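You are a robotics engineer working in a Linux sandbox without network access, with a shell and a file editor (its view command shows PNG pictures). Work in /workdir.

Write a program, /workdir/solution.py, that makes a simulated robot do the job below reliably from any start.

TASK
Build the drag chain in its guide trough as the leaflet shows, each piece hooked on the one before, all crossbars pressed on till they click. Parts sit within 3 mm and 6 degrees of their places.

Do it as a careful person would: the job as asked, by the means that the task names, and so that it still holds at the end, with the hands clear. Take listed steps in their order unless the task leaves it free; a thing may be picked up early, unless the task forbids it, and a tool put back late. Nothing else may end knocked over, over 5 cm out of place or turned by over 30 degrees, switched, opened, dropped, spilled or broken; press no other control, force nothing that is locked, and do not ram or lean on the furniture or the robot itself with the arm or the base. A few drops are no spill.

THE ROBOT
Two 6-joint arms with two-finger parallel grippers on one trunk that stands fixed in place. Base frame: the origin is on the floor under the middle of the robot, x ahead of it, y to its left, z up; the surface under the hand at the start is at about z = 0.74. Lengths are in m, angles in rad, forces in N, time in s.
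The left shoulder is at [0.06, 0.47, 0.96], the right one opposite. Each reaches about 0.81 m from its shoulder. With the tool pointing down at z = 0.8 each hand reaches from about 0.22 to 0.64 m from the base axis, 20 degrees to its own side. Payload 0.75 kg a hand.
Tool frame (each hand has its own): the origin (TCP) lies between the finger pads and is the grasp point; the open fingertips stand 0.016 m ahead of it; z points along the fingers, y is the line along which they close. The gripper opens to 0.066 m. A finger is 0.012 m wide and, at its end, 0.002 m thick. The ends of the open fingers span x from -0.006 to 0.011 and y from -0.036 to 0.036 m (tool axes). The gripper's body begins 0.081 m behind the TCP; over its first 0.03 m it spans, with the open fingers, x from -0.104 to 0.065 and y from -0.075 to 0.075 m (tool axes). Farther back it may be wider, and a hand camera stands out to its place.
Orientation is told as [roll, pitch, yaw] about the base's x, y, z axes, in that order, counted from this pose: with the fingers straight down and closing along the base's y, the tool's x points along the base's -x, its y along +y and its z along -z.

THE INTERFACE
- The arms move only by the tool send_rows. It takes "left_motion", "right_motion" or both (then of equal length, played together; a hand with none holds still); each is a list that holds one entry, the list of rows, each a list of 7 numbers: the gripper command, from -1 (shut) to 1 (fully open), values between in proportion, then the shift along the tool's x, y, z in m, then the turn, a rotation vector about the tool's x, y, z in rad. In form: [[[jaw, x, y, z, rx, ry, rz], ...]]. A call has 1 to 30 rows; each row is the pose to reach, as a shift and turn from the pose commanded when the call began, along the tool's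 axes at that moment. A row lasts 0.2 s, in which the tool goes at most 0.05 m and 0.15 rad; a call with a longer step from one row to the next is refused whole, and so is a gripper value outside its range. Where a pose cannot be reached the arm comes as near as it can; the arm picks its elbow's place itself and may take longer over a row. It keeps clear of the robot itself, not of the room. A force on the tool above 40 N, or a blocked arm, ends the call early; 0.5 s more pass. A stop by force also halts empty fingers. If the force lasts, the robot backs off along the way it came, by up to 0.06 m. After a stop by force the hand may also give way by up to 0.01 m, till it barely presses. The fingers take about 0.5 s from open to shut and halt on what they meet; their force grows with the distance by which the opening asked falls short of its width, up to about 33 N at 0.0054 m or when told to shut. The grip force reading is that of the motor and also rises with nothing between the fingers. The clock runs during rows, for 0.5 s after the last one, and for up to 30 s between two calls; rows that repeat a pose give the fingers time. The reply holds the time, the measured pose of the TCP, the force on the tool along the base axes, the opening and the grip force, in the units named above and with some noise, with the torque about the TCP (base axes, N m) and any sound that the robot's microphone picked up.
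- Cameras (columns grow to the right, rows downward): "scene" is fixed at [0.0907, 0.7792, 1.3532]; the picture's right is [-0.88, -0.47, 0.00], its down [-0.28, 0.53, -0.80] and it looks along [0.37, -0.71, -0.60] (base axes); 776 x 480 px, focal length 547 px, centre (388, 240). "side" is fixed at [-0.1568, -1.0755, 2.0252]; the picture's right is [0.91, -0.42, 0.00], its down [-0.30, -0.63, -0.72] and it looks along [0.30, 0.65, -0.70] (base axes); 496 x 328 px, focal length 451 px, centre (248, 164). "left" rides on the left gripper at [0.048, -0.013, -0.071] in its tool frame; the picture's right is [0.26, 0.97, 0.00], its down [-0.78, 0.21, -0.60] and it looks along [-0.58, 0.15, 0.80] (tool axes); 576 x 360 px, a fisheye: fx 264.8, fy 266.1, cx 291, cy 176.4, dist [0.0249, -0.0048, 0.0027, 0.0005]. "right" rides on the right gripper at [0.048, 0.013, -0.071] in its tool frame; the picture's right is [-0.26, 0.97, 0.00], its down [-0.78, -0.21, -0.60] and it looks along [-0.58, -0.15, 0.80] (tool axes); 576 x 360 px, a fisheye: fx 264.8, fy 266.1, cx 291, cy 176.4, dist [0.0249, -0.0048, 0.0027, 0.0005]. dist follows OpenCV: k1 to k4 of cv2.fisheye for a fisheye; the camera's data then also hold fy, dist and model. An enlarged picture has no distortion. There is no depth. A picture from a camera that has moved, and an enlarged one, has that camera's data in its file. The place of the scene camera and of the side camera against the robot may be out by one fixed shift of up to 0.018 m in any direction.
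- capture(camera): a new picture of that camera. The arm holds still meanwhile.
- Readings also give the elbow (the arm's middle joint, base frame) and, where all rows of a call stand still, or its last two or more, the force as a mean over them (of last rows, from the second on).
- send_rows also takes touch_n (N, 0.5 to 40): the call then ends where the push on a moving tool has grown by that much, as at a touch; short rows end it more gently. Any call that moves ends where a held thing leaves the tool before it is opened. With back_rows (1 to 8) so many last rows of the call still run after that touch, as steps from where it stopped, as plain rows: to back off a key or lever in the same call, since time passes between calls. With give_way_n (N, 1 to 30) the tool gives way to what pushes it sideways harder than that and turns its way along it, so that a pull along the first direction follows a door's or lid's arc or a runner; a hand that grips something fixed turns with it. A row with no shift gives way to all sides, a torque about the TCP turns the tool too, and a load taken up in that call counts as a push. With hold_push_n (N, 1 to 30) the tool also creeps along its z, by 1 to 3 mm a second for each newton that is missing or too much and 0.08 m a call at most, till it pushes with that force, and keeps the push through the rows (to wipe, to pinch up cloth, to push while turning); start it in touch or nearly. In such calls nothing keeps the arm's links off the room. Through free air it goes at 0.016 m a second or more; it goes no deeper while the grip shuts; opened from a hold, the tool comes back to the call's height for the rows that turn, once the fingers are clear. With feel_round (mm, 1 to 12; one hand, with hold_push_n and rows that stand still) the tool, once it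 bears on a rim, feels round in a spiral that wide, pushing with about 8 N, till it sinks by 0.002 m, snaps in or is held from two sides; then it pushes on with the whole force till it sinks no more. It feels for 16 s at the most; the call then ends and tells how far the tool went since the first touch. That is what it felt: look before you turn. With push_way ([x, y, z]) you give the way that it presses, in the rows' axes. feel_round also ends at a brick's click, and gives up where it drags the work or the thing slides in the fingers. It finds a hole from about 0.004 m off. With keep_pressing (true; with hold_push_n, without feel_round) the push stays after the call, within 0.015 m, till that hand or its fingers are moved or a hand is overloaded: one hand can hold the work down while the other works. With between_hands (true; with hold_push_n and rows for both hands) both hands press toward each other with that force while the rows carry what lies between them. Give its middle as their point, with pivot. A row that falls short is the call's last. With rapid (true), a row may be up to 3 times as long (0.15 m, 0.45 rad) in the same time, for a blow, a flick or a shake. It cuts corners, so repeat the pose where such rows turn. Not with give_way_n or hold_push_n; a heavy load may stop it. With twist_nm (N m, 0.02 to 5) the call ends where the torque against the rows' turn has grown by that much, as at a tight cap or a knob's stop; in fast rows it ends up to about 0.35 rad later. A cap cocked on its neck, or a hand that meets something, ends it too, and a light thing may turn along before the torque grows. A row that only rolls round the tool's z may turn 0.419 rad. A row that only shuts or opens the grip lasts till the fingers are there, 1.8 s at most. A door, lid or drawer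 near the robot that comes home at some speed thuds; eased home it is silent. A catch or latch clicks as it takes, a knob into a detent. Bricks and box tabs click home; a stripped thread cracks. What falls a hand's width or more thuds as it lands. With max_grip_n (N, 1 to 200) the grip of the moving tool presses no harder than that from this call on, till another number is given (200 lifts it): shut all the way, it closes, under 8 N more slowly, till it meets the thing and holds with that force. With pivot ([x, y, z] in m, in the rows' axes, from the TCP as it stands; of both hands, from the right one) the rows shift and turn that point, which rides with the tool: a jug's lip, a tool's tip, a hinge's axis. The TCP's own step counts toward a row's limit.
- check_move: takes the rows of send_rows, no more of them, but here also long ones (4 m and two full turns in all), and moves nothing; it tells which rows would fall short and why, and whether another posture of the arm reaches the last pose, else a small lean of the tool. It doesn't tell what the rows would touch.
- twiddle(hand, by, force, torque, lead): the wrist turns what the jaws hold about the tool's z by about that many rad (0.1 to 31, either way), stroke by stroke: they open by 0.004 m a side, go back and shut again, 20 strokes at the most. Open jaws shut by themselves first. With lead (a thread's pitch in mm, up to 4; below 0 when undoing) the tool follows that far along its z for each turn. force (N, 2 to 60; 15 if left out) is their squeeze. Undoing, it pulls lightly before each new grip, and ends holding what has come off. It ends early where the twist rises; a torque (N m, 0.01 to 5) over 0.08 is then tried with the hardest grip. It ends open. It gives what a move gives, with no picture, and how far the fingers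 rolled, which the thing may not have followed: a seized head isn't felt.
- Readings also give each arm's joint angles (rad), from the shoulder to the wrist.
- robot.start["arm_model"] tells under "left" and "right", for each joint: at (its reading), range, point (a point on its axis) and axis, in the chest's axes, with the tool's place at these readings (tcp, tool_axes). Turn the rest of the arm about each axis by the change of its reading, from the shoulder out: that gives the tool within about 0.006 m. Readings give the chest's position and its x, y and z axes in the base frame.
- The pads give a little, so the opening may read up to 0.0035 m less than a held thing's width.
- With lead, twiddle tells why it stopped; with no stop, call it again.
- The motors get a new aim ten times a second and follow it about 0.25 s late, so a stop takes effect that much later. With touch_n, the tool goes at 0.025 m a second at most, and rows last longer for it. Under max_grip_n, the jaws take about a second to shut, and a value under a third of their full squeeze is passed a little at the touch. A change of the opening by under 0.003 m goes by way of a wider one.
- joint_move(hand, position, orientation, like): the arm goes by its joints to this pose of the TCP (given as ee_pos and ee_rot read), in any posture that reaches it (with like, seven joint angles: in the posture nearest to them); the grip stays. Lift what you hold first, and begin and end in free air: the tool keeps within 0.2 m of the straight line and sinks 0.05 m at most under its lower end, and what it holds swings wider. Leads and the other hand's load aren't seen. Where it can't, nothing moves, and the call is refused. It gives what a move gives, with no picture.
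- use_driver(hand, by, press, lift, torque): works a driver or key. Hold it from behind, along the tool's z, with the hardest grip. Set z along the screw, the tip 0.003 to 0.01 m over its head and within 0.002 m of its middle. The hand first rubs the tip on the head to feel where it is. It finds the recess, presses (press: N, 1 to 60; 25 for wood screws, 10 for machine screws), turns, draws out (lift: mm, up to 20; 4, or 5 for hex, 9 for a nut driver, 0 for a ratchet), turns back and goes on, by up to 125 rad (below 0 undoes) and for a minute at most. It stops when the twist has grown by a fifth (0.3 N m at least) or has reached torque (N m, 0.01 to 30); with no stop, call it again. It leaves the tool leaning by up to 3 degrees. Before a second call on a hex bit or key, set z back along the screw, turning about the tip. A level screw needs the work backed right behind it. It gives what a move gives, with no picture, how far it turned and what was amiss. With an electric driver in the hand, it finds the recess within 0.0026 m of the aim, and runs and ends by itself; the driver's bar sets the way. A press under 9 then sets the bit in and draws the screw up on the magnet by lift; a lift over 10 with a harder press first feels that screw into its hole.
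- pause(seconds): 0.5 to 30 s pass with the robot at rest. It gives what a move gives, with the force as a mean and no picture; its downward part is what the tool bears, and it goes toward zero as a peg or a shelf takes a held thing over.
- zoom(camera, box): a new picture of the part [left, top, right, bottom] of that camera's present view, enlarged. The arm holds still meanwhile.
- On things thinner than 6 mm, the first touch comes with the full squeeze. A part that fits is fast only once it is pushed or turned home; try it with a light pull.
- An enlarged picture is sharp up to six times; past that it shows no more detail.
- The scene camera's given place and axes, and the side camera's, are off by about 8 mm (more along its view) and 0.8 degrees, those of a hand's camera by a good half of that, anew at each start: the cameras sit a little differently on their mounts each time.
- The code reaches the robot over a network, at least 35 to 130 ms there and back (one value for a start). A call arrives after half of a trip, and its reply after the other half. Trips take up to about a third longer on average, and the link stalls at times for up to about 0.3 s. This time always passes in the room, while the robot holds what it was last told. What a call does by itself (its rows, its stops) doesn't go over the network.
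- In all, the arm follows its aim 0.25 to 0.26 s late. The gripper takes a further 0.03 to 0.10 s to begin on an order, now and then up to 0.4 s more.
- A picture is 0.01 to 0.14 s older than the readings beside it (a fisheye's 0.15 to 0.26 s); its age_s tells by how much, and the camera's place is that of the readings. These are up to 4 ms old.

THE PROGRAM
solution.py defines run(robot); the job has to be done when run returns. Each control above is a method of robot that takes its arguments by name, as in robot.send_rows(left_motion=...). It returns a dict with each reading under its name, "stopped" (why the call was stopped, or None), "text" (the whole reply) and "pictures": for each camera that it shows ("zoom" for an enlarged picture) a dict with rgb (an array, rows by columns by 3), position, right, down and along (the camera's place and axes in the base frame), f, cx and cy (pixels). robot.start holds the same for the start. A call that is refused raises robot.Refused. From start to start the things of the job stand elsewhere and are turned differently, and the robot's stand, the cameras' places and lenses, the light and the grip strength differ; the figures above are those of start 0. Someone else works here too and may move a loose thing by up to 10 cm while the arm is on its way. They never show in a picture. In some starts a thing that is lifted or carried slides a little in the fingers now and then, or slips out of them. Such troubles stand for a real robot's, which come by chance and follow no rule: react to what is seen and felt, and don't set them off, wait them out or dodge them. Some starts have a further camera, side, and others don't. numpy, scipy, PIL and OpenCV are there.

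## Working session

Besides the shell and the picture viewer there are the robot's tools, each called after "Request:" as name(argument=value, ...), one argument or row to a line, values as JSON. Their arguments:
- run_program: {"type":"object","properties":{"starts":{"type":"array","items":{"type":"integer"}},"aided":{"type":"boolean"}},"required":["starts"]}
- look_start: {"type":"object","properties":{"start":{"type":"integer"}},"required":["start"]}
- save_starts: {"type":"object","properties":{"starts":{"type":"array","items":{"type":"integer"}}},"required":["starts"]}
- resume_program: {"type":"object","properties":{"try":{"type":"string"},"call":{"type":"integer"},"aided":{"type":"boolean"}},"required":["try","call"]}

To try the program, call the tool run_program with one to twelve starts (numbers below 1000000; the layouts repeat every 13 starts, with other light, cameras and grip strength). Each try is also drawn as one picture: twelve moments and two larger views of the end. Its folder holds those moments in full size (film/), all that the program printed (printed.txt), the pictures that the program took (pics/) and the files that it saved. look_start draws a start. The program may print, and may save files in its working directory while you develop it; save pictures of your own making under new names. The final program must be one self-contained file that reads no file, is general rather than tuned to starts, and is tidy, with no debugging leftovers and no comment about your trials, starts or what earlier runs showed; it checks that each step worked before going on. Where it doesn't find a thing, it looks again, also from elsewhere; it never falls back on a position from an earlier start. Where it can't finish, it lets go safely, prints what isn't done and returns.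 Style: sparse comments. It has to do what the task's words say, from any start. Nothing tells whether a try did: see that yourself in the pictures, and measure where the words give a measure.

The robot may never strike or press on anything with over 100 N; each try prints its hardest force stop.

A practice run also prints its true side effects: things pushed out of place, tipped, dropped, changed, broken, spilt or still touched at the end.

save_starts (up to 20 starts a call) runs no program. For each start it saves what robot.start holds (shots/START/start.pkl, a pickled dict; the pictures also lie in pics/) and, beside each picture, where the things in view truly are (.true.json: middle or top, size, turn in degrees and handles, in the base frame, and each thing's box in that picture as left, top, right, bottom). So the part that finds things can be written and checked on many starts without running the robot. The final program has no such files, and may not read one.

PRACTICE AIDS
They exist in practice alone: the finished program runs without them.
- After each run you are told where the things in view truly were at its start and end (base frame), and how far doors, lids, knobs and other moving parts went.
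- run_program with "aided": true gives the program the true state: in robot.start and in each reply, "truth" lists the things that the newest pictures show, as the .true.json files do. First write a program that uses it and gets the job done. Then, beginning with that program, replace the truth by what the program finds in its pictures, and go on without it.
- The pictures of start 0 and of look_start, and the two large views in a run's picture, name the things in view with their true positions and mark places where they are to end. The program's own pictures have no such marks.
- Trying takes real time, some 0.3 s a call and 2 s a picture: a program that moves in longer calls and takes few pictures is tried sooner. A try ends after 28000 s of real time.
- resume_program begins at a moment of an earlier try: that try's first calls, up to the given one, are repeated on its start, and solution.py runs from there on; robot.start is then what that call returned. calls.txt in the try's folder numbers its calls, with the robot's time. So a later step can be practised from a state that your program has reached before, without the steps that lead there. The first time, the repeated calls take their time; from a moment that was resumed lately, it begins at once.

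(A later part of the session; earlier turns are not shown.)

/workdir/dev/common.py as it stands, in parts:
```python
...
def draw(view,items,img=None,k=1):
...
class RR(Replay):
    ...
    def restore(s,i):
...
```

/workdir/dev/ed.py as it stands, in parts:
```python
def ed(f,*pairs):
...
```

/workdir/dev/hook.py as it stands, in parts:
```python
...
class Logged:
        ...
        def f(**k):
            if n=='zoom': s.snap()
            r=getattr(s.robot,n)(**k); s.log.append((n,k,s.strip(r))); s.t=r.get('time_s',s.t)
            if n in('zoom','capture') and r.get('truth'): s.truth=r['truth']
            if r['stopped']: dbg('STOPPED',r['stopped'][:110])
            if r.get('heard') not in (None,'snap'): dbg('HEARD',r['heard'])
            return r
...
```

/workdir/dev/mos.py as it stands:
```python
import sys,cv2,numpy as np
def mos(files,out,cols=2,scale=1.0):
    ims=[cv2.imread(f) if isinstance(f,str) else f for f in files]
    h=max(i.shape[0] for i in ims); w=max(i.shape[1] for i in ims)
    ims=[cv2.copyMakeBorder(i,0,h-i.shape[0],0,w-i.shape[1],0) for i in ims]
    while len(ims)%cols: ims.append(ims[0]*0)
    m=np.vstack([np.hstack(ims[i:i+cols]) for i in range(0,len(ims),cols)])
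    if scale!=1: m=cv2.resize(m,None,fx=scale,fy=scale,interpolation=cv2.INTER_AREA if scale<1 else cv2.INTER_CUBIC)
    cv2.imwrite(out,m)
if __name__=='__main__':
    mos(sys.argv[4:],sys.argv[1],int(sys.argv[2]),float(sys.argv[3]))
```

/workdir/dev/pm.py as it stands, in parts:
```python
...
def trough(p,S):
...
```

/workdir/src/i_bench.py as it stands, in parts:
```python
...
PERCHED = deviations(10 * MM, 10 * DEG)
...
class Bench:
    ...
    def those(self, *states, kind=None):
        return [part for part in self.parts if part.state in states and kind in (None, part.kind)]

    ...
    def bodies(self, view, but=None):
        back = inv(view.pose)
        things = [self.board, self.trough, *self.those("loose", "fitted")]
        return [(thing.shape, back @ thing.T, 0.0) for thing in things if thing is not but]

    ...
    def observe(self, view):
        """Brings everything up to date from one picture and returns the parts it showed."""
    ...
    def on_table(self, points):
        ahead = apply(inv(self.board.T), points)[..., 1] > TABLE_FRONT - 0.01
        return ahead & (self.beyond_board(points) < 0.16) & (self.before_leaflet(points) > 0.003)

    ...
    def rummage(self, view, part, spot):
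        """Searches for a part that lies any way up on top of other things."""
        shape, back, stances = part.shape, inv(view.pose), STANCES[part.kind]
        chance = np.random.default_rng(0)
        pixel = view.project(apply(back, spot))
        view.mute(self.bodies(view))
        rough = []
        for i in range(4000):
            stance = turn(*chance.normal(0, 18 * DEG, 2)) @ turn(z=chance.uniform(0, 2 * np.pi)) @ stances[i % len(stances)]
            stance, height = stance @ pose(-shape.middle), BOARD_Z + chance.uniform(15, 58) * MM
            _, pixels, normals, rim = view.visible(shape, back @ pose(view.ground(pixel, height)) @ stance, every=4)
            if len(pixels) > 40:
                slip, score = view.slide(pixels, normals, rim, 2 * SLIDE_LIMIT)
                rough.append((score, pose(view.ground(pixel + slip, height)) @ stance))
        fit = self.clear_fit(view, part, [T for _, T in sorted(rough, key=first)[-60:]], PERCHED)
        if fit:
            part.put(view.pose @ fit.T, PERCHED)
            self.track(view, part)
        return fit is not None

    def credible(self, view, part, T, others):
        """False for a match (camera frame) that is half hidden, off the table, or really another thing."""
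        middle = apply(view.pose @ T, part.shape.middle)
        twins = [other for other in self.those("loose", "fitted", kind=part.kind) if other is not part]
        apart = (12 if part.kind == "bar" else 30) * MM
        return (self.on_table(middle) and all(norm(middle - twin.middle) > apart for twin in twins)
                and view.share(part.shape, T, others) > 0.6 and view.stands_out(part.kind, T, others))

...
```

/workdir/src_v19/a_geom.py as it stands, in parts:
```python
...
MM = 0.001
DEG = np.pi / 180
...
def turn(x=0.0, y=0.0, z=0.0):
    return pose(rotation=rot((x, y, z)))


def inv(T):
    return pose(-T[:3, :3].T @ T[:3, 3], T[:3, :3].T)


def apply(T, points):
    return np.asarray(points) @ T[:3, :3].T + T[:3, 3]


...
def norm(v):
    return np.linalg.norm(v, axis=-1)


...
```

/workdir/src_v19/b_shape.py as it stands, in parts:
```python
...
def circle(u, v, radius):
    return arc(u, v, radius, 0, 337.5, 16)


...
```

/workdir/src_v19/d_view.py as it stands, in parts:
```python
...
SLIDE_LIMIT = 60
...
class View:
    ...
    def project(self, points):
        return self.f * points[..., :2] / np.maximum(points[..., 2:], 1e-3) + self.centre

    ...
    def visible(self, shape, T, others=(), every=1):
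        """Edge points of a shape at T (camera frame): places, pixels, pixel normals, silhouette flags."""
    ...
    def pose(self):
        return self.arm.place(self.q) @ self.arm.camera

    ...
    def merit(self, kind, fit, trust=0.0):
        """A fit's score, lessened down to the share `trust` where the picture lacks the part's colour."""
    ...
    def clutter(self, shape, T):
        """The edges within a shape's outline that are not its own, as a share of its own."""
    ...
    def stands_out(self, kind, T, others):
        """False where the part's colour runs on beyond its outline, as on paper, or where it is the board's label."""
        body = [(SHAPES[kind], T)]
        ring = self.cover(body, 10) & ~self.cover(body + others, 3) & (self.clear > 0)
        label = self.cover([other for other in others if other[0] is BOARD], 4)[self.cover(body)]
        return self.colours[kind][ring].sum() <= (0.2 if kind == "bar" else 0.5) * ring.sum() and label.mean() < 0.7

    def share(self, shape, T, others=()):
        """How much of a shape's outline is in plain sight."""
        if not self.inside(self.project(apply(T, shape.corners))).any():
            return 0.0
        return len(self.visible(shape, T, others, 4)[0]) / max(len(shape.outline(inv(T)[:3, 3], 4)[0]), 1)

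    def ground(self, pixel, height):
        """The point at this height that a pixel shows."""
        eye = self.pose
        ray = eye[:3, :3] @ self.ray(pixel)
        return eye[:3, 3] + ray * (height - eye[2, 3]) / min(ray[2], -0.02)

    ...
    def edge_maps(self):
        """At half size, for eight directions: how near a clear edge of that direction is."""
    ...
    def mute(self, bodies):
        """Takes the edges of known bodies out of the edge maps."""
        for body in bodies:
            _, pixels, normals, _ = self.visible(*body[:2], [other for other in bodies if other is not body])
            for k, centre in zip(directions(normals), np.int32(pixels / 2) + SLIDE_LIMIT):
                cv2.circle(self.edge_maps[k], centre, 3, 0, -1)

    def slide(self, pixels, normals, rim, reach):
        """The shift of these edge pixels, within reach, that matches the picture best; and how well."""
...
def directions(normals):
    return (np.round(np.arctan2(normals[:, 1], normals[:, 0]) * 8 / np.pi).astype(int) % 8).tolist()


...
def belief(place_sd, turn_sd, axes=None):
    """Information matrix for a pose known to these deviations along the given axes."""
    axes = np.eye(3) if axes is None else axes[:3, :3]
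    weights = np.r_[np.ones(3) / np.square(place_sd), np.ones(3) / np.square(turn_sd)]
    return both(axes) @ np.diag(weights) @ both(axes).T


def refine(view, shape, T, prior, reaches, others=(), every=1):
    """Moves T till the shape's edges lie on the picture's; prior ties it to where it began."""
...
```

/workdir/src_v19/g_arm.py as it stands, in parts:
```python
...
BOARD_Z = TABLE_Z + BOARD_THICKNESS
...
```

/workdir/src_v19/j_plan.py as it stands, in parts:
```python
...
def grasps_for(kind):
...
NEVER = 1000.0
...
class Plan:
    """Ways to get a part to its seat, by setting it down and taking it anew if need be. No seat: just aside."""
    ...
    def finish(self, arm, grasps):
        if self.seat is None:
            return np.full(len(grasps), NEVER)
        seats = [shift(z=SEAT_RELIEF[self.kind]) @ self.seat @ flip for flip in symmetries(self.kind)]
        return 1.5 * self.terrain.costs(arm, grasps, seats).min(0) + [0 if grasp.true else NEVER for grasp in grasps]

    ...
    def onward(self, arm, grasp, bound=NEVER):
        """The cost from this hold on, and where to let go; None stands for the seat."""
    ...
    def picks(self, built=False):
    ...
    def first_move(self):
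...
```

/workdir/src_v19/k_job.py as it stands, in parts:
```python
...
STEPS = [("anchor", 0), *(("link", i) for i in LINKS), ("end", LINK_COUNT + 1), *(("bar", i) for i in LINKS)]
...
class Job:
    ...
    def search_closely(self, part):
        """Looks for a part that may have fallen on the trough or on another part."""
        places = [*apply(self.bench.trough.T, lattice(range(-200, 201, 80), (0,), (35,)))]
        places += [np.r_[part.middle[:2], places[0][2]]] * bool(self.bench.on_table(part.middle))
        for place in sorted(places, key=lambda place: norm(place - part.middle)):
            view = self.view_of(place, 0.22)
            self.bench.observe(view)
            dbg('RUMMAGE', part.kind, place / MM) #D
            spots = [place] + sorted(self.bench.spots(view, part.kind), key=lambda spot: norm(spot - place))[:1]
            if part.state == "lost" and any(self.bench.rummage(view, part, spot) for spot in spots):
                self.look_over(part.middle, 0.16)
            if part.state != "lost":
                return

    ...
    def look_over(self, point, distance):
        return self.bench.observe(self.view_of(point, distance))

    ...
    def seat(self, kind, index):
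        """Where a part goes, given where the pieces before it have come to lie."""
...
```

View /workdir/pics/m0.png

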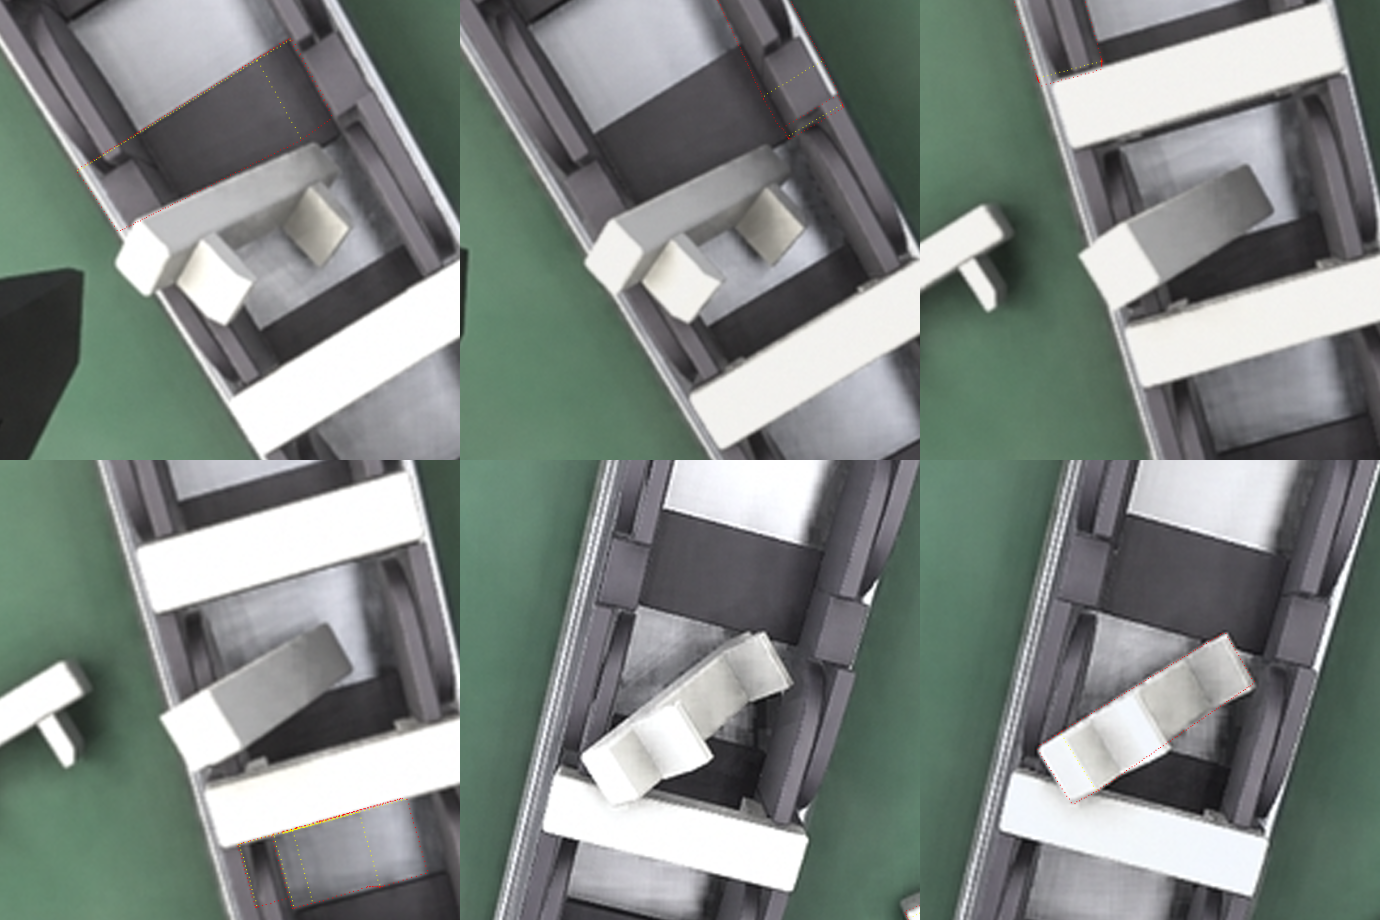

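```bash
cd /workdir; python3 - <<'E'
exec(open('/workdir/dev/ed.py').read())
ed('d_view.py','''            for k, centre in zip(directions(normals), np.int32(pixels / 2) + SLIDE_LIMIT):
                cv2.circle(self.edge_maps[k], centre, 3, 0, -1)
''','''            for k, centre in zip(directions(normals), np.int32(pixels / 2) + SLIDE_LIMIT):
                for layer in (k - 1, k, k - 7):
                    cv2.circle(self.edge_maps[layer], centre, 3, 0, -1)
''')
E
cat > dev/t_rum.py <<'E'
exec(open('/workdir/dev/common.py').read())
from multiprocessing import Pool
def one(arg):
    a,c,P=arg
    R=RR(a); j,v=R.restore(c); B=j.bench; B.observe(v); part=B.those('lost',kind='bar')[0]; P=np.array(P)*MM
    shape,back=part.shape,inv(v.pose); chance=np.random.default_rng(0); pixel=v.project(apply(back,P)); v.mute(B.bodies(v)); rough=[]
    Rs=Rotation.random(5000,0).as_matrix()
    for Q in Rs:
        st=pose(rotation=Q)@pose(-shape.middle); h=BOARD_Z+chance.uniform(15,58)*MM
        _,px,n,rim=v.visible(shape,back@pose(v.ground(pixel,h))@st,every=4)
        if len(px)>30:
            slip,sc=v.slide(px,n,rim,2*SLIDE_LIMIT); rough.append((sc,pose(v.ground(pixel+slip,h))@st))
    oth=B.bodies(v,part); prior=belief(PERCHED[:3],PERCHED[3:],back)
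    fits=[refine(v,shape,back@T,prior,(16,10,6,3),oth,every=2) for _,T in sorted(rough,key=first)[-60:]]
    new=lambda f:v.slide(*v.visible(shape,f.T,oth)[1:],0)[1]
    fits=sorted([f for f in fits if v.share(shape,f.T,oth)>.6],key=lambda f:-part.merit(v,f)-new(f))
    txt=[f'{a} {c} score {f.score:.2f} merit {part.merit(v,f):.2f} new {new(f):.2f} clut {v.clutter(shape,f.T):.2f} out {v.stands_out("bar",f.T,oth)} {np.round(apply(v.pose@f.T,shape.middle)/MM)} tilt {np.degrees(np.arccos((v.pose@f.T)[2,2])):.0f}' for f in fits[:2]]
    k=3; im=draw(v,[(shape,fits[0].T)],k=k); u,w=np.int32(pixel*k); r=int(50*MM*v.f/norm(apply(back,P))*k)
    return txt,cv2.resize(cv2.copyMakeBorder(im,r,r,r,r,0)[w:w+2*r,u:u+2*r],(460,460),interpolation=cv2.INTER_AREA)
with Pool(2) as P: out=P.map(one,[('21_150',663,(488,76,783)),('21_150',665,(488,76,783)),('21_150',803,(496,88,780)),('21_150',805,(496,88,780)),('21_131',730,(482,82,784)),('21_131',732,(482,82,784)),
 ('21_150',807,(478,157,785)),('21_150',670,(478,-2,785)),('21_150',676,(478,-82,785)),('21_131',738,(478,158,785)),('21_131',741,(478,-82,785)),('21_131',747,(478,-162,785))])
for t,_ in out: print(*t,sep='\n')
E
time OMP_NUM_THREADS=1 python3 dev/t_rum.py
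```

```text
21_150 663 score 0.48 merit 0.43 new 0.29 clut 0.10 out True [480.  77. 767.] tilt 74
21_150 663 score 0.47 merit 0.38 new 0.30 clut 0.20 out True [493.  72. 783.] tilt 79
21_150 665 score 0.63 merit 0.58 new 0.33 clut 0.15 out True [485.  79. 786.] tilt 97
21_150 665 score 0.63 merit 0.58 new 0.33 clut 0.16 out True [484.  79. 786.] tilt 98
21_150 803 score 0.58 merit 0.53 new 0.36 clut 0.04 out True [493.  90. 787.] tilt 96
21_150 803 score 0.49 merit 0.56 new 0.32 clut 0.18 out True [483.  88. 799.] tilt 120
21_150 805 score 0.71 merit 0.66 new 0.31 clut 0.09 out True [492.  90. 790.] tilt 63
21_150 805 score 0.59 merit 0.66 new 0.30 clut 0.14 out True [486.  89. 791.] tilt 113
21_131 730 score 0.61 merit 0.68 new 0.50 clut 0.18 out True [479.  84. 786.] tilt 132
21_131 730 score 0.59 merit 0.66 new 0.50 clut 0.18 out True [479.  84. 786.] tilt 132
21_131 732 score 0.73 merit 0.80 new 0.64 clut 0.20 out True [479.  84. 788.] tilt 132
21_131 732 score 0.69 merit 0.76 new 0.60 clut 0.18 out True [477.  82. 793.] tilt 115
21_150 807 score 0.52 merit 0.59 new 0.23 clut 0.15 out True [481.  97. 811.] tilt 111
21_150 807 score 0.47 merit 0.42 new 0.25 clut 0.12 out True [484.  96. 809.] tilt 102
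21_150 670 score 0.62 merit 0.42 new 0.26 clut 0.32 out True [473.  66. 797.] tilt 69
21_150 670 score 0.43 merit 0.24 new 0.38 clut 0.31 out True [471.  69. 780.] tilt 55
21_150 676 score 0.41 merit 0.36 new 0.29 clut 0.03 out True [471. -80. 789.] tilt 51
21_150 676 score 0.39 merit 0.34 new 0.25 clut 0.08 out True [471. -64. 778.] tilt 41
21_131 738 score 0.61 merit 0.68 new 0.41 clut 0.23 out True [478.  85. 788.] tilt 132
21_131 738 score 0.61 merit 0.68 new 0.41 clut 0.23 out True [478.  85. 788.] tilt 132
21_131 741 score 0.64 merit 0.59 new 0.36 clut 0.00 out True [474. -25. 790.] tilt 73
21_131 741 score 0.66 merit 0.61 new 0.28 clut 0.00 out True [474. -25. 790.] tilt 73
21_131 747 score 0.65 merit 0.60 new 0.21 clut 0.00 out True [ 474. -120.  783.] tilt 101
21_131 747 score 0.57 merit 0.52 new 0.22 clut 0.00 out True [ 473. -118.  779.] tilt 104
real	1m1.229s
user	2m0.185s
sys	0m0.531s
```

```bash
cd /workdir; python3 - <<'E'
exec(open('/workdir/dev/ed.py').read())
ed('i_bench.py',
'''        chance = np.random.default_rng(0)
        pixel = view.project(apply(back, spot))
''','''        chance, lean = np.random.default_rng(0), (40 if part.kind == "bar" else 18) * DEG
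        pixel = view.project(apply(back, spot))
''',
'''stance = turn(*chance.normal(0, 18 * DEG, 2)) @''','''stance = turn(*chance.normal(0, lean, 2)) @''',
'''            if len(pixels) > 40:
                slip, score = view.slide(pixels, normals, rim, 2 * SLIDE_LIMIT)''','''            if len(pixels) > 30:
                slip, score = view.slide(pixels, normals, rim, 2 * SLIDE_LIMIT)''',
'''        apart = (12 if part.kind == "bar" else 30) * MM
        return (self.on_table(middle) and all(norm(middle - twin.middle) > apart for twin in twins)
''','''        apart = np.array((12, 12, 60) if part.kind == "bar" else 30) * MM
        return (self.on_table(middle) and all(norm((middle - twin.middle) / apart) > 1 for twin in twins)
''')
ed('k_job.py',
'''                self.look_over(part.middle, 0.16)
            if part.state != "lost":
''','''                along = 0.05 * self.bench.trough.T[:3, 0]
                if not all(part in self.look_over(part.middle + way * along, 0.16) for way in (0, 1, -1)):
                    part.state = "lost"
            if part.state != "lost":
''')
E
sed -i 's/_n\[1\]>3/_n[1]>6/' dev/dropper.py; python3 dev/build.py hook dropper 'DROPS=(9,11)'
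```

```text
(no output)
```

Request:
run_program(
  starts=[131,142,150,160,161,163],
  aided=true,
)

```text
start 131: the program ran to its end; ended at 1210 s after 800 calls; force stops 0; side effects: none; picture: runs/022_start131/film.png
truly, at the start (base frame, m): blue anchor bracket middle [0.606, 0.098, 0.767], turned 9.0 degrees; orange end bracket middle [0.582, -0.055, 0.767], turned -92.0 degrees; loose chain link middle [0.338, 0.403, 0.767], turned -14.0 degrees; loose chain link middle [0.47, 0.329, 0.767], turned 14.0 degrees; loose chain link middle [0.617, 0.383, 0.767], turned -113.0 degrees; loose chain link middle [0.371, -0.219, 0.767], turned 143.0 degrees; loose chain link middle [0.559, -0.388, 0.762], turned 64.0 degrees; loose chain link middle [0.627, -0.268, 0.767], turned 164.0 degrees; white crossbar middle [0.383, 0.257, 0.76], turned 11.0 degrees; white crossbar middle [0.369, 0.193, 0.76], turned 59.0 degrees; white crossbar middle [0.559, 0.225, 0.76], turned -65.0 degrees; white crossbar middle [0.397, 0.11, 0.76], turned 61.0 degrees; white crossbar middle [0.625, -0.139, 0.755], turned -89.0 degrees; white crossbar middle [0.404, -0.132, 0.76], turned -54.0 degrees; guide trough middle [0.482, 0.035, 0.76], turned -90.0 degrees; chain kit board middle [0.47, 0.035, 0.745], turned -90.0 degrees
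truly, at the end (base frame, m): blue anchor bracket middle [0.482, 0.208, 0.773], turned -90.0 degrees; orange end bracket middle [0.482, -0.142, 0.773], turned -90.0 degrees; loose chain link middle [0.482, 0.106, 0.773], turned -90.0 degrees; loose chain link middle [0.482, 0.157, 0.773], turned -90.0 degrees; loose chain link middle [0.482, 0.057, 0.773], turned -90.0 degrees; loose chain link middle [0.482, -0.043, 0.773], turned -90.0 degrees; loose chain link middle [0.482, 0.007, 0.773], turned -90.0 degrees; loose chain link middle [0.482, -0.093, 0.773], turned -90.0 degrees; white crossbar middle [0.482, 0.157, 0.782], turned -90.0 degrees; white crossbar middle [0.482, -0.093, 0.782], turned 90.0 degrees; white crossbar middle [0.482, 0.057, 0.782], turned -90.0 degrees; white crossbar middle [0.482, 0.106, 0.782], turned -90.0 degrees; white crossbar middle [0.482, 0.007, 0.782], turned -90.0 degrees; white crossbar middle [0.482, -0.043, 0.782], turned 90.0 degrees; green wiping cloth middle [0.458, 0.618, 0.759], its own corners [[0.433, 0.687, 0.741], [0.37, 0.607, 0.759], [0.408, 0.58, 0.759], [0.521, 0.7, 0.741]], 28% lying open; short black tube middle [0.589, -0.58, 0.802], turned -90.0 degrees
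The chain is built and every crossbar has clicked.

start 142: the program ran to its end; ended at 1299 s after 843 calls; force stops 0; side effects: none; picture: runs/022_start142/film.png
truly, at the start (base frame, m): blue anchor bracket middle [0.58, -0.151, 0.767], turned 7.0 degrees; orange end bracket middle [0.606, -0.237, 0.767], turned -170.0 degrees; loose chain link middle [0.586, 0.099, 0.767], turned 87.0 degrees; loose chain link middle [0.483, 0.304, 0.767], turned 86.0 degrees; loose chain link middle [0.66, 0.254, 0.76], turned -58.0 degrees; loose chain link middle [0.435, -0.417, 0.767], turned -128.0 degrees; loose chain link middle [0.368, -0.271, 0.767], turned 134.0 degrees; loose chain link middle [0.639, -0.448, 0.764], turned 165.0 degrees; white crossbar middle [0.35, 0.301, 0.76], turned -179.0 degrees; white crossbar middle [0.391, 0.163, 0.76], turned -173.0 degrees; white crossbar middle [0.293, 0.114, 0.75], turned -174.0 degrees; white crossbar middle [0.384, -0.003, 0.76], turned 101.0 degrees; white crossbar middle [0.329, -0.136, 0.76], turned -132.0 degrees; white crossbar middle [0.314, -0.187, 0.755], turned -102.0 degrees; guide trough middle [0.482, -0.065, 0.76], turned -90.0 degrees; chain kit board middle [0.47, -0.065, 0.745], turned -90.0 degrees
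truly, at the end (base frame, m): blue anchor bracket middle [0.481, 0.108, 0.773], turned -90.0 degrees; orange end bracket middle [0.48, -0.244, 0.773], turned -90.0 degrees; loose chain link middle [0.48, -0.194, 0.773], turned -90.0 degrees; loose chain link middle [0.48, 0.057, 0.773], turned -90.0 degrees; loose chain link middle [0.48, -0.143, 0.773], turned -90.0 degrees; loose chain link middle [0.48, -0.093, 0.773], turned -90.0 degrees; loose chain link middle [0.481, -0.043, 0.773], turned -90.0 degrees; loose chain link middle [0.481, 0.007, 0.773], turned -90.0 degrees; white crossbar middle [0.48, 0.057, 0.782], turned 90.0 degrees; white crossbar middle [0.481, 0.007, 0.782], turned 90.0 degrees; white crossbar middle [0.48, -0.093, 0.782], turned 90.0 degrees; white crossbar middle [0.48, -0.194, 0.782], turned -91.0 degrees; white crossbar middle [0.481, -0.043, 0.782], turned 90.0 degrees; white crossbar middle [0.48, -0.143, 0.782], turned -91.0 degrees; green wiping cloth middle [0.458, 0.518, 0.759], its own corners [[0.433, 0.587, 0.741], [0.37, 0.507, 0.759], [0.408, 0.48, 0.759], [0.521, 0.6, 0.741]], 28% lying open; short black tube middle [0.589, -0.68, 0.802], turned -90.0 degrees
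The chain is built and every crossbar has clicked.

start 150: the program ran to its end; ended at 1470 s after 907 calls; force stops 0; side effects: none; picture: runs/022_start150/film.png
truly, at the start (base frame, m): blue anchor bracket middle [0.591, 0.23, 0.767], turned -113.0 degrees; orange end bracket middle [0.595, -0.016, 0.767], turned -134.0 degrees; loose chain link middle [0.377, 0.431, 0.766], turned 119.0 degrees; loose chain link middle [0.464, 0.393, 0.767], turned -90.0 degrees; loose chain link middle [0.546, 0.43, 0.766], turned 75.0 degrees; loose chain link middle [0.334, -0.255, 0.767], turned 44.0 degrees; loose chain link middle [0.451, -0.363, 0.765], turned -103.0 degrees; loose chain link middle [0.599, -0.369, 0.764], turned -6.0 degrees; white crossbar middle [0.346, -0.034, 0.76], turned -100.0 degrees; white crossbar middle [0.32, 0.103, 0.755], turned -80.0 degrees; white crossbar middle [0.367, 0.233, 0.76], turned -15.0 degrees; white crossbar middle [0.419, -0.153, 0.76], turned -19.0 degrees; white crossbar middle [0.599, -0.161, 0.76], turned -136.0 degrees; white crossbar middle [0.321, 0.215, 0.76], turned -3.0 degrees; chain kit board middle [0.47, 0.035, 0.745], turned -90.0 degrees; guide trough middle [0.482, 0.035, 0.76], turned -90.0 degrees
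truly, at the end (base frame, m): blue anchor bracket middle [0.482, 0.208, 0.773], turned -90.0 degrees; orange end bracket middle [0.481, -0.143, 0.773], turned -90.0 degrees; loose chain link middle [0.482, 0.156, 0.773], turned -90.0 degrees; loose chain link middle [0.481, 0.057, 0.773], turned -90.0 degrees; loose chain link middle [0.481, 0.106, 0.773], turned -90.0 degrees; loose chain link middle [0.481, 0.007, 0.773], turned -90.0 degrees; loose chain link middle [0.481, -0.043, 0.773], turned -90.0 degrees; loose chain link middle [0.481, -0.093, 0.773], turned -90.0 degrees; white crossbar middle [0.481, -0.043, 0.782], turned -90.0 degrees; white crossbar middle [0.481, 0.057, 0.782], turned 90.0 degrees; white crossbar middle [0.482, 0.156, 0.782], turned 90.0 degrees; white crossbar middle [0.481, -0.093, 0.782], turned -90.0 degrees; white crossbar middle [0.481, 0.007, 0.782], turned -90.0 degrees; white crossbar middle [0.481, 0.106, 0.782], turned -90.0 degrees; green wiping cloth middle [0.458, 0.618, 0.759], its own corners [[0.433, 0.687, 0.741], [0.37, 0.607, 0.759], [0.408, 0.58, 0.759], [0.521, 0.7, 0.741]], 28% lying open; short black tube middle [0.589, -0.58, 0.802], turned -90.0 degrees
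The chain is built and every crossbar has clicked.

start 160: the program ran to its end; ended at 2350 s after 1102 calls; force stops 0; side effects: none; picture: runs/022_start160/film.png
truly, at the start (base frame, m): blue anchor bracket middle [0.607, 0.209, 0.767], turned -100.0 degrees; orange end bracket middle [0.587, -0.149, 0.767], turned -150.0 degrees; loose chain link middle [0.373, 0.438, 0.764], turned 130.0 degrees; loose chain link middle [0.675, 0.348, 0.757], turned 4.0 degrees; loose chain link middle [0.492, 0.454, 0.762], turned -108.0 degrees; loose chain link middle [0.382, -0.174, 0.767], turned -53.0 degrees; loose chain link middle [0.475, -0.28, 0.767], turned 86.0 degrees; loose chain link middle [0.662, -0.293, 0.76], turned -46.0 degrees; white crossbar middle [0.392, 0.273, 0.76], turned -56.0 degrees; white crossbar middle [0.299, 0.136, 0.75], turned 171.0 degrees; white crossbar middle [0.352, 0.167, 0.76], turned -132.0 degrees; white crossbar middle [0.578, -0.006, 0.76], turned 40.0 degrees; white crossbar middle [0.349, -0.027, 0.76], turned -36.0 degrees; white crossbar middle [0.318, 0.026, 0.755], turned 79.0 degrees; guide trough middle [0.482, 0.035, 0.76], turned -90.0 degrees; chain kit board middle [0.47, 0.035, 0.745], turned -90.0 degrees
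truly, at the end (base frame, m): blue anchor bracket middle [0.481, 0.21, 0.773], turned -90.0 degrees; orange end bracket middle [0.481, -0.141, 0.773], turned -90.0 degrees; loose chain link middle [0.48, 0.109, 0.773], turned -90.0 degrees; loose chain link middle [0.48, 0.059, 0.773], turned -90.0 degrees; loose chain link middle [0.48, 0.159, 0.773], turned -90.0 degrees; loose chain link middle [0.481, -0.041, 0.773], turned -90.0 degrees; loose chain link middle [0.48, 0.009, 0.773], turned -90.0 degrees; loose chain link middle [0.481, -0.091, 0.773], turned -90.0 degrees; white crossbar middle [0.48, 0.159, 0.782], turned -91.0 degrees; white crossbar middle [0.48, 0.009, 0.782], turned 90.0 degrees; white crossbar middle [0.487, 0.205, 0.771], turned 167.0 degrees; white crossbar middle [0.48, 0.109, 0.782], turned -91.0 degrees; white crossbar middle [0.472, 0.042, 0.784], turned 89.0 degrees; white crossbar middle [0.48, 0.059, 0.782], turned -90.0 degrees; green wiping cloth middle [0.458, 0.618, 0.759], its own corners [[0.433, 0.687, 0.741], [0.37, 0.607, 0.759], [0.408, 0.58, 0.759], [0.521, 0.7, 0.741]], 28% lying open; short black tube middle [0.589, -0.58, 0.802], turned -90.0 degrees
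The robot refused a move: test stuck
Not done: crossbar 5 is not in its place; crossbar 6 is not in its place

start 161: the program ran to its end; ended at 1988 s after 978 calls; force stops 0; side effects: none; picture: runs/022_start161/film.png
truly, at the start (base frame, m): blue anchor bracket middle [0.324, -0.076, 0.767], turned 1.0 degrees; orange end bracket middle [0.6, -0.112, 0.767], turned -77.0 degrees; loose chain link middle [0.336, 0.201, 0.767], turned 6.0 degrees; loose chain link middle [0.335, 0.313, 0.767], turned -14.0 degrees; loose chain link middle [0.627, 0.263, 0.767], turned -140.0 degrees; loose chain link middle [0.341, -0.316, 0.767], turned -169.0 degrees; loose chain link middle [0.348, -0.426, 0.767], turned -145.0 degrees; loose chain link middle [0.55, -0.478, 0.762], turned -54.0 degrees; white crossbar middle [0.302, -0.216, 0.75], turned 17.0 degrees; white crossbar middle [0.516, 0.244, 0.76], turned -168.0 degrees; white crossbar middle [0.402, -0.138, 0.76], turned 4.0 degrees; white crossbar middle [0.296, 0.089, 0.75], turned -174.0 degrees; white crossbar middle [0.602, -0.206, 0.76], turned -118.0 degrees; white crossbar middle [0.447, -0.472, 0.747], turned -89.0 degrees; guide trough middle [0.482, -0.065, 0.76], turned -90.0 degrees; chain kit board middle [0.47, -0.065, 0.745], turned -90.0 degrees
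truly, at the end (base frame, m): blue anchor bracket middle [0.481, 0.108, 0.773], turned -90.0 degrees; orange end bracket middle [0.481, -0.244, 0.773], turned -90.0 degrees; loose chain link middle [0.481, 0.056, 0.773], turned -90.0 degrees; loose chain link middle [0.481, -0.145, 0.773], turned -90.0 degrees; loose chain link middle [0.481, -0.195, 0.773], turned -90.0 degrees; loose chain link middle [0.481, -0.045, 0.773], turned -90.0 degrees; loose chain link middle [0.482, -0.095, 0.773], turned -90.0 degrees; loose chain link middle [0.481, 0.006, 0.773], turned -90.0 degrees; white crossbar middle [0.481, -0.045, 0.782], turned 90.0 degrees; white crossbar middle [0.481, 0.056, 0.782], turned -90.0 degrees; white crossbar middle [0.481, 0.006, 0.782], turned -90.0 degrees; white crossbar middle [0.612, 0.078, 0.76], turned 97.0 degrees; white crossbar middle [0.488, -0.116, 0.784], turned 19.0 degrees; white crossbar middle [0.417, -0.064, 0.76], turned -1.0 degrees; green wiping cloth middle [0.458, 0.518, 0.759], its own corners [[0.433, 0.587, 0.741], [0.37, 0.507, 0.759], [0.408, 0.48, 0.759], [0.521, 0.6, 0.741]], 28% lying open; short black tube middle [0.589, -0.68, 0.802], turned -90.0 degrees
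The robot refused a move: test stuck
Not done: crossbar 4 is not in its place; crossbar 5 is not in its place; crossbar 6 is not in its place

start 163: the program ran to its end; ended at 969 s after 619 calls; force stops 0; side effects: none; picture: runs/022_start163/film.png
truly, at the start (base frame, m): blue anchor bracket middle [0.591, 0.23, 0.767], turned -113.0 degrees; orange end bracket middle [0.595, -0.016, 0.767], turned -134.0 degrees; loose chain link middle [0.377, 0.431, 0.766], turned 119.0 degrees; loose chain link middle [0.464, 0.393, 0.767], turned -90.0 degrees; loose chain link middle [0.546, 0.43, 0.766], turned 75.0 degrees; loose chain link middle [0.334, -0.255, 0.767], turned 44.0 degrees; loose chain link middle [0.451, -0.363, 0.765], turned -103.0 degrees; loose chain link middle [0.599, -0.369, 0.764], turned -6.0 degrees; white crossbar middle [0.346, -0.034, 0.76], turned -100.0 degrees; white crossbar middle [0.32, 0.103, 0.755], turned -80.0 degrees; white crossbar middle [0.367, 0.233, 0.76], turned -15.0 degrees; white crossbar middle [0.419, -0.153, 0.76], turned -19.0 degrees; white crossbar middle [0.599, -0.161, 0.76], turned -136.0 degrees; white crossbar middle [0.321, 0.215, 0.76], turned -3.0 degrees; guide trough middle [0.482, 0.035, 0.76], turned -90.0 degrees; chain kit board middle [0.47, 0.035, 0.745], turned -90.0 degrees
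truly, at the end (base frame, m): blue anchor bracket middle [0.481, 0.209, 0.773], turned -90.0 degrees; orange end bracket middle [0.482, -0.141, 0.773], turned -89.0 degrees; loose chain link middle [0.482, 0.158, 0.773], turned -90.0 degrees; loose chain link middle [0.482, 0.059, 0.773], turned -90.0 degrees; loose chain link middle [0.482, 0.108, 0.773], turned -90.0 degrees; loose chain link middle [0.482, 0.009, 0.773], turned -90.0 degrees; loose chain link middle [0.482, -0.041, 0.773], turned -90.0 degrees; loose chain link middle [0.482, -0.091, 0.773], turned -90.0 degrees; white crossbar middle [0.482, 0.108, 0.782], turned -90.0 degrees; white crossbar middle [0.415, 0.034, 0.757], turned 0.0 degrees; white crossbar middle [0.491, 0.033, 0.782], turned -39.0 degrees; white crossbar middle [0.4, -0.024, 0.757], turned 20.0 degrees; white crossbar middle [0.482, 0.059, 0.782], turned -89.0 degrees; white crossbar middle [0.482, 0.158, 0.782], turned 90.0 degrees; green wiping cloth middle [0.458, 0.618, 0.759], its own corners [[0.433, 0.687, 0.741], [0.37, 0.607, 0.759], [0.408, 0.58, 0.759], [0.521, 0.7, 0.741]], 28% lying open; short black tube middle [0.589, -0.58, 0.802], turned -90.0 degrees
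The robot refused a move: test stuck
Not done: crossbar 4 is not in its place; crossbar 5 is not in its place; crossbar 6 is not in its place
```

```bash
cd /workdir; for s in 163 161 160; do echo == $s; awk '/TESTDROP/{f=1} f' runs/022_start$s/notes.txt | grep -vE 'sink|line|load|trough|SEARCH|sweep|right$|slid|hover loose|\] at |firm' | sed 's/  */ /g' | cut -c1-125 | awk '/RUMMAGE/{n++; if(n>1) next} !/RUMMAGE/{n=0} 1' | tail -n 42; done
```

```text
== 163
[462] gap 0.0548 [-2.1 -1.2 0.8]
[464] put down [363.4 7.4 750.0]
[473] PARKED loose [1.1 -0.7 0.8 0.2 1.7 -0.2]
[473] MOVE bar 3 left 0.3 [364.8 6.7 761.3] [ 0 0 13] w13 f[0.0 0.0 90.0] p10 y0 r0
[487] gap 0.012 [0.8 -0.9 0.1]
[512] FITTED bar 3 [-0.2 -0.2 1.7 -0.2 -0.6 0.3] [149.2 0.5 16.7] 3
[512] MOVE bar 4 left 13.2 [380.8 231.0 756.6] [2.0 0.0 16.0] w56 f[0.0 0.0 0.0] p-60 y0 r0
[522] gap 0.0549 [3.1 -1.2 6.6]
[524] put down [375.2 67.4 750.0]
[533] PARKED loose [1.5 -0.9 1.9 -0.5 -4.2 0.1]
[533] MOVE bar 4 left 3.7 [375.9 66.5 762.4] [ 0 0 13] w13 f[0.0 0.0 90.0] p20 y0 r0
[543] gap 0.0121 [-1.8 2.0 1.0]
[548] TESTDROP bar [458.5 51.7 852.3]
[551] TRUE white crossbar [415.0 34.0 757.0] 0.0 90
[551] TRUE white crossbar [491.0 33.0 782.0] -39.0 60
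[551] TRUE white crossbar [400.0 -24.0 757.0] 20.0 90
[592] RUMMAGE bar [458.5 51.7 785.0]
[592] refit bar lost 0.72 [482.7 31.7 795.8] [18.1 -27.6 -41.8 -30.8 115.1 46.2]
[597] LOST bar [481.8 30.4 798.1]
[600] RUMMAGE bar [477.8 77.3 785.0]
[600] refit bar lost 0.62 [487.6 35.2 785.8] [18.2 19.3 -20.6 15.9 74.0 154.7]
[602] LOST bar [396.2 -22.3 757.5]
[602] found bar [407.0 -18.5 756.5] 0.48
[605] LOST bar [407.0 -18.5 756.6]
[610] found bar [395.9 -22.6 756.5] 0.65
[610] found bar [411.4 36.2 756.7] 0.67
[612] found bar [411.4 36.2 756.6] 0.72
[614] found bar [411.4 36.2 756.6] 0.66
[616] found bar [411.5 36.1 756.6] 0.74
[618] found bar [411.5 36.2 756.6] 0.69
[619] FITTED anchor 0 [-0.8 -0.6 0.7 -0.3 0.1 0.1] [-0.8 -0.6 0.7] 3
[619] FITTED link 1 [-0.2 0.4 0.9 0.1 -0.4 0.1] [49.0 -0.0 0.9] 3
[619] FITTED link 2 [-0.1 0.4 0.8 -0.1 -0.3 -0.0] [98.8 0.4 0.8] 3
[619] FITTED link 3 [0.1 0.1 0.9 -0.2 -0.3 0.0] [148.8 0.5 0.9] 3
[619] FITTED link 4 [0.1 -0.3 1.0 0.1 -0.3 -0.1] [198.8 0.4 1.0] 3
[619] FITTED link 5 [-0.1 -0.1 1.1 0.0 -0.2 0.0] [248.6 0.2 1.1] 3
[619] FITTED link 6 [-0.0 0.2 1.1 0.2 -0.1 0.2] [298.5 0.3 1.1] 3
[619] FITTED end 7 [-0.1 -0.0 1.1 -0.0 -0.1 0.7] [348.4 0.3 1.1] 3
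[619] FITTED bar 1 [0.2 0.1 1.2 0.3 -0.2 0.2] [49.1 0.0 16.2] 3
[619] FITTED bar 2 [0.4 0.0 1.3 0.1 -0.7 0.1] [99.1 0.4 16.3] 3
[619] FITTED bar 3 [0.1 0.1 1.3 0.3 -0.3 0.6] [148.7 0.8 16.3] 3
[619] END cpu 96
== 161
[783] LOST bar [479.2 -227.4 786.2]
[787] RUMMAGE bar [485.5 56.5 785.0]
[789] MOVE bar 4 right 22.2 [409.7 -376.8 761.2] [-1.0 0.0 16.0] w56 f[0.0 0.0 0.0] p-140 y0 r0
[800] gap 0.0545 [-1.5 -0.9 1.6]
[802] put down [368.1 -310.9 757.2]
[812] PARKED loose [0.4 0.2 1.1 -0.6 -0.4 0.2]
[824] DOUBT link [486.0 -93.4 774.9] 1
[851] RUMMAGE bar [479.2 -227.4 785.0]
[853] refit bar lost 0.64 [479.1 -181.8 782.4] [-0.2 65.9 1.6 -3.8 45.9 -172.9]
[855] LOST bar [479.1 -181.8 782.4]
[857] RUMMAGE bar [488.0 -183.6 785.0]
[859] refit bar lost 0.61 [491.8 -111.8 790.8] [13.8 49.4 5.6 150.9 15.8 -60.6]
[865] MOVE bar 4 right 21.3 [492.1 -111.9 787.5] [-2.0 0.0 16.0] w9 f[-69.0 69.0 -69.0] p-40 y15 r15
[877] gap 0.0078 [3.0 3.6 0.1]
[879] put down [493.1 -122.2 787.6]
[889] LOST bar [492.6 -112.5 788.7]
[889] PARKED lost [0.6 -0.7 0.9 0.0 0.2 -0.4]
[929] RUMMAGE bar [492.6 -112.5 785.0]
[929] refit bar lost 0.65 [479.0 -125.7 767.7] [-14.4 7.7 -21.5 70.8 6.1 155.6]
[931] LOST bar [479.0 -125.7 767.7]
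[933] RUMMAGE bar [487.1 -103.6 785.0]
[933] refit bar lost 0.61 [504.6 -109.7 768.3] [34.6 6.0 -3.6 -109.0 -113.6 37.1]
[937] RUMMAGE bar [487.9 -183.6 785.0]
[941] refit bar lost 0.63 [480.4 -229.0 793.7] [-32.8 -108.2 34.0 31.2 -25.3 86.6]
[943] LOST bar [480.4 -229.0 793.7]
[947] RUMMAGE bar [485.4 56.4 785.0]
[949] MOVE bar 4 right 9.0 [374.3 -320.5 758.9] [1.0 0.0 15.0] w56 f[0.0 0.0 180.0] p45 y0 r0
[960] gap 0.0546 [0.3 -0.2 0.9]
[962] put down [418.7 -64.5 750.9]
[976] PARKED loose [2.7 1.0 1.5 0.2 -2.8 0.1]
[978] FITTED anchor 0 [0.8 -1.3 1.7 -0.2 0.1 -0.6] [0.8 -1.3 1.7] 3
[978] FITTED link 1 [0.3 -0.1 1.9 -0.2 0.1 -0.5] [51.1 -1.6 1.9] 3
[978] FITTED link 2 [0.3 0.2 1.9 -0.1 -0.4 -0.4] [101.3 -1.5 1.9] 3
[978] FITTED link 3 [0.3 0.3 2.0 -0.0 -0.4 -0.1] [151.5 -1.4 2.0] 3
[978] FITTED link 4 [0.3 0.4 2.0 -0.1 -0.1 0.1] [201.8 -1.0 2.0] 3
[978] FITTED link 5 [0.0 -0.5 1.9 0.0 0.0 -0.1] [251.7 -1.4 1.9] 3
[978] FITTED link 6 [-0.1 -0.0 2.2 -0.0 -0.1 -0.0] [301.7 -1.5 2.2] 3
[978] FITTED end 7 [-0.2 -0.1 2.2 0.1 0.1 0.1] [351.4 -1.6 2.2] 3
[978] FITTED bar 1 [0.1 -0.0 2.4 0.2 0.1 0.0] [51.2 -1.5 17.4] 3
[978] FITTED bar 2 [0.2 -0.0 2.5 0.2 0.6 0.4] [101.4 -1.5 17.5] 3
[978] FITTED bar 3 [0.3 -0.0 2.8 0.2 0.5 0.1] [151.6 -1.4 17.8] 3
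[978] END cpu 506
== 160
[856] RUMMAGE bar [482.2 78.4 785.0]
[856] refit bar lost 0.66 [477.1 48.7 773.0] [-223.3 -81.6 -10.9 -51.0 42.3 -20.3]
[861] LOST bar [476.9 47.3 770.1]
[863] RUMMAGE bar [482.5 -1.6 785.0]
[865] DOUBT bar [480.9 61.4 783.2] 1
[865] RUMMAGE bar [482.7 -81.6 785.0]
[913] refit bar lost 0.77 [487.4 207.5 774.5] [-0.3 -0.0 1.3 -0.6 -1.2 -0.4]
[921] RUMMAGE bar [476.9 47.4 785.0]
[921] refit bar lost 0.71 [476.7 46.5 776.4] [-0.7 -20.0 14.9 -0.7 -73.0 -162.8]
[926] refit bar loose 0.62 [477.2 46.4 771.2] [0.7 -1.0 -7.0 17.1 1.2 2.7]
[931] RUMMAGE bar [482.3 78.5 785.0]
[931] refit bar lost 0.61 [476.6 47.2 771.7] [-0.7 21.7 -7.8 0.8 46.3 170.5]
[933] LOST bar [476.6 46.9 770.2]
[936] RUMMAGE bar [482.6 -1.5 785.0]
[936] refit bar lost 0.66 [476.7 45.9 772.9] [0.3 -19.0 13.2 167.9 3.1 2.8]
[942] refit bar loose 0.64 [477.8 46.7 775.5] [0.2 -1.1 -6.0 4.3 -1.0 -3.8]
[945] LOST bar [477.7 46.5 776.5]
[947] RUMMAGE bar [482.0 158.5 785.0]
[1001] refit bar lost 0.76 [487.5 207.6 772.1] [0.1 0.3 -1.2 -1.7 0.0 -0.2]
[1009] RUMMAGE bar [477.7 46.5 785.0]
[1014] refit bar lost 0.65 [476.8 46.7 773.6] [-0.4 1.1 -1.0 -11.9 0.6 3.1]
[1020] DOUBT bar [480.9 61.5 783.5] 1
[1023] RUMMAGE bar [482.0 158.5 785.0]
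[1029] refit bar lost 0.62 [693.0 232.3 800.0] [210.9 186.9 32.7 36.8 115.5 -87.7]
[1031] LOST bar [684.4 230.2 809.3]
[1035] RUMMAGE bar [483.2 -161.5 785.0]
[1079] refit bar lost 0.8 [487.4 207.4 774.4] [-0.1 -0.3 1.0 0.2 -0.5 -0.2]
[1087] RUMMAGE bar [684.5 230.2 785.0]
[1093] refit bar lost 0.63 [472.9 44.2 781.2] [-196.1 -178.7 -32.8 -10.4 78.2 85.8]
[1102] FITTED anchor 0 [-0.5 -1.3 1.4 -0.4 0.3 -0.5] [-0.5 -1.3 1.4] 4
[1102] FITTED link 1 [-0.3 -0.1 1.4 -0.3 -0.1 -0.3] [49.3 -1.5 1.4] 4
[1102] FITTED link 2 [-0.1 0.0 1.4 -0.4 -0.2 -0.4] [99.2 -1.5 1.4] 4
[1102] FITTED link 3 [-0.0 -0.1 1.5 -0.4 -0.2 -0.3] [149.1 -1.7 1.5] 4
[1102] FITTED link 4 [0.0 -0.0 1.5 -0.4 -0.1 -0.1] [199.0 -1.7 1.5] 4
[1102] FITTED link 5 [0.2 0.1 1.5 -0.3 -0.0 0.2] [249.2 -1.5 1.5] 4
[1102] FITTED link 6 [0.0 -0.2 1.7 -0.2 -0.1 0.4] [299.2 -1.5 1.7] 4
[1102] FITTED end 7 [0.0 0.0 1.7 0.3 0.0 0.5] [349.2 -1.2 1.7] 4
[1102] FITTED bar 1 [0.0 0.1 2.0 0.0 0.5 -0.2] [49.2 -1.3 17.0] 4
[1102] FITTED bar 2 [-0.1 0.1 2.0 0.1 0.5 -0.2] [99.0 -1.3 17.0] 4
[1102] FITTED bar 3 [0.1 0.0 2.1 0.2 -0.2 0.1] [149.1 -1.4 17.1] 4
[1102] FITTED bar 4 [-0.1 0.0 2.3 0.1 0.3 -0.1] [198.8 -1.5 17.3] 4
[1102] END cpu 594
```

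```bash
cd /workdir; cat > dev/t_nomove.py <<'E'
exec(open('/workdir/dev/common.py').read())
R=RR(sys.argv[1]); j,v=R.restore(int(sys.argv[2])); B=j.bench; B.observe(v)
kind,index=STEPS[len(j.fitted)]
for p in B.those('loose',kind=kind):
    pl=Plan(B,j.arms,[p],j.seat(kind,index)); pk=pl.picks(); m=pl.first_move()
    print(p.middle/MM,p.T[2,:3],p.T[:3,2],len(pk),m and (m.cost,m.grasp.name,m.arm.name))
    for k in pk[:3]: print('   ',k.arm.name,round(k.cost,1),k.grasp.name,pl.onward(k.arm,k.grasp)[0])
    poses,rest=pl.stopovers; print('  stop',len(poses),(rest<NEVER).sum(),rest.min(),[pl.finish(a,[g for g in grasps_for(kind) if g.true]).min() for a in j.arms])
E
python3 dev/t_nomove.py 22_163 618; python3 dev/t_nomove.py 22_160 1079; grep -n "^FINGER\|^PALM" -A3 src/*.py | cut -c1-170
```

```text
[411.49  36.22 756.76] [-1.   -0.    0.01] [-1.   -0.01  0.01] 83 None
    left 2.2 [ 2.  0. 16.] w9 f[-69. -69.  69.] p-10 y0 r0 1010.5409631765986
    left 2.5 [ 2.  0. 16.] w9 f[ 69. -69. -69.] p10 y0 r0 1010.5410535493335
    left 2.5 [ 2.  0. 16.] w9 f[ 69. -69. -69.] p0 y0 r0 1010.2921870712084
  stop 606 0 1006.0923554881117 [np.float64(1500.0), np.float64(1500.0)]
[395.9  -22.67 756.34] [-1.   -0.01 -0.02] [ 0.94  0.34 -0.02] 112 None
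    right 1.4 [ 2.  0. 17.] w56 f[  0.   0. 180.] p100 y0 r0 1010.7217175560248
    right 1.4 [-1.  0. 16.] w56 f[0. 0. 0.] p-110 y0 r0 1010.926287050513
    right 1.4 [-1.  0. 16.] w56 f[  0.   0. 180.] p110 y0 r0 1010.926287050513
  stop 602 0 1006.0923554881117 [np.float64(1500.0), np.float64(1500.0)]
[487.63  34.94 784.44] [0.25 0.84 0.49] [-0.64 -0.6   0.49] 0 None
  stop 606 473 5.718654859766387 [np.float64(1.9642946475208176), np.float64(3.301921170795359)]
src/c_models.py:13:FINGERTIP = np.array([5, 0, 16]) * MM
src/c_models.py-14-SIDES = (1, -1)
src/c_models.py-15-
src/c_models.py-16-
--
src/c_models.py:107:FINGER = np.vstack([lattice((-1, 5, 11), (0, 3), (16,)), lattice((-4, 4, 12), (1, 7), (8,)),
src/c_models.py-108-                    lattice((-8, 2, 13), (2, 12), (-2,)), lattice((-13, 1, 15), (3, 18), (-14,)),
src/c_models.py-109-                    lattice((-17, 20), (5, 27), (-30,)), lattice((-24, 28), (7, 38), (-50,))])
src/c_models.py:110:PALM = np.vstack([lattice((-30, 30), (-75, -50, 50, 75), (-81,)), lattice((0,), (-75, 75), (-81,)),
src/c_models.py-111-                  lattice((-104, -80, -55), (-35, 0, 35), (-92,)), lattice((65,), (-35, 0, 35), (-62,))])
src/c_models.py:112:PALM_WAKE = np.vstack([PALM - (0, 0, back * MM) for back in (0, 35, 70, 100)])
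src/c_models.py-113-STAND_FRONT, STAND_TOP = 0.185, 0.85
src/c_models.py-114-HAND = np.vstack([lattice((-1, 11), (-36, 36), (16,)), PALM])
src/c_models.py-115-
```

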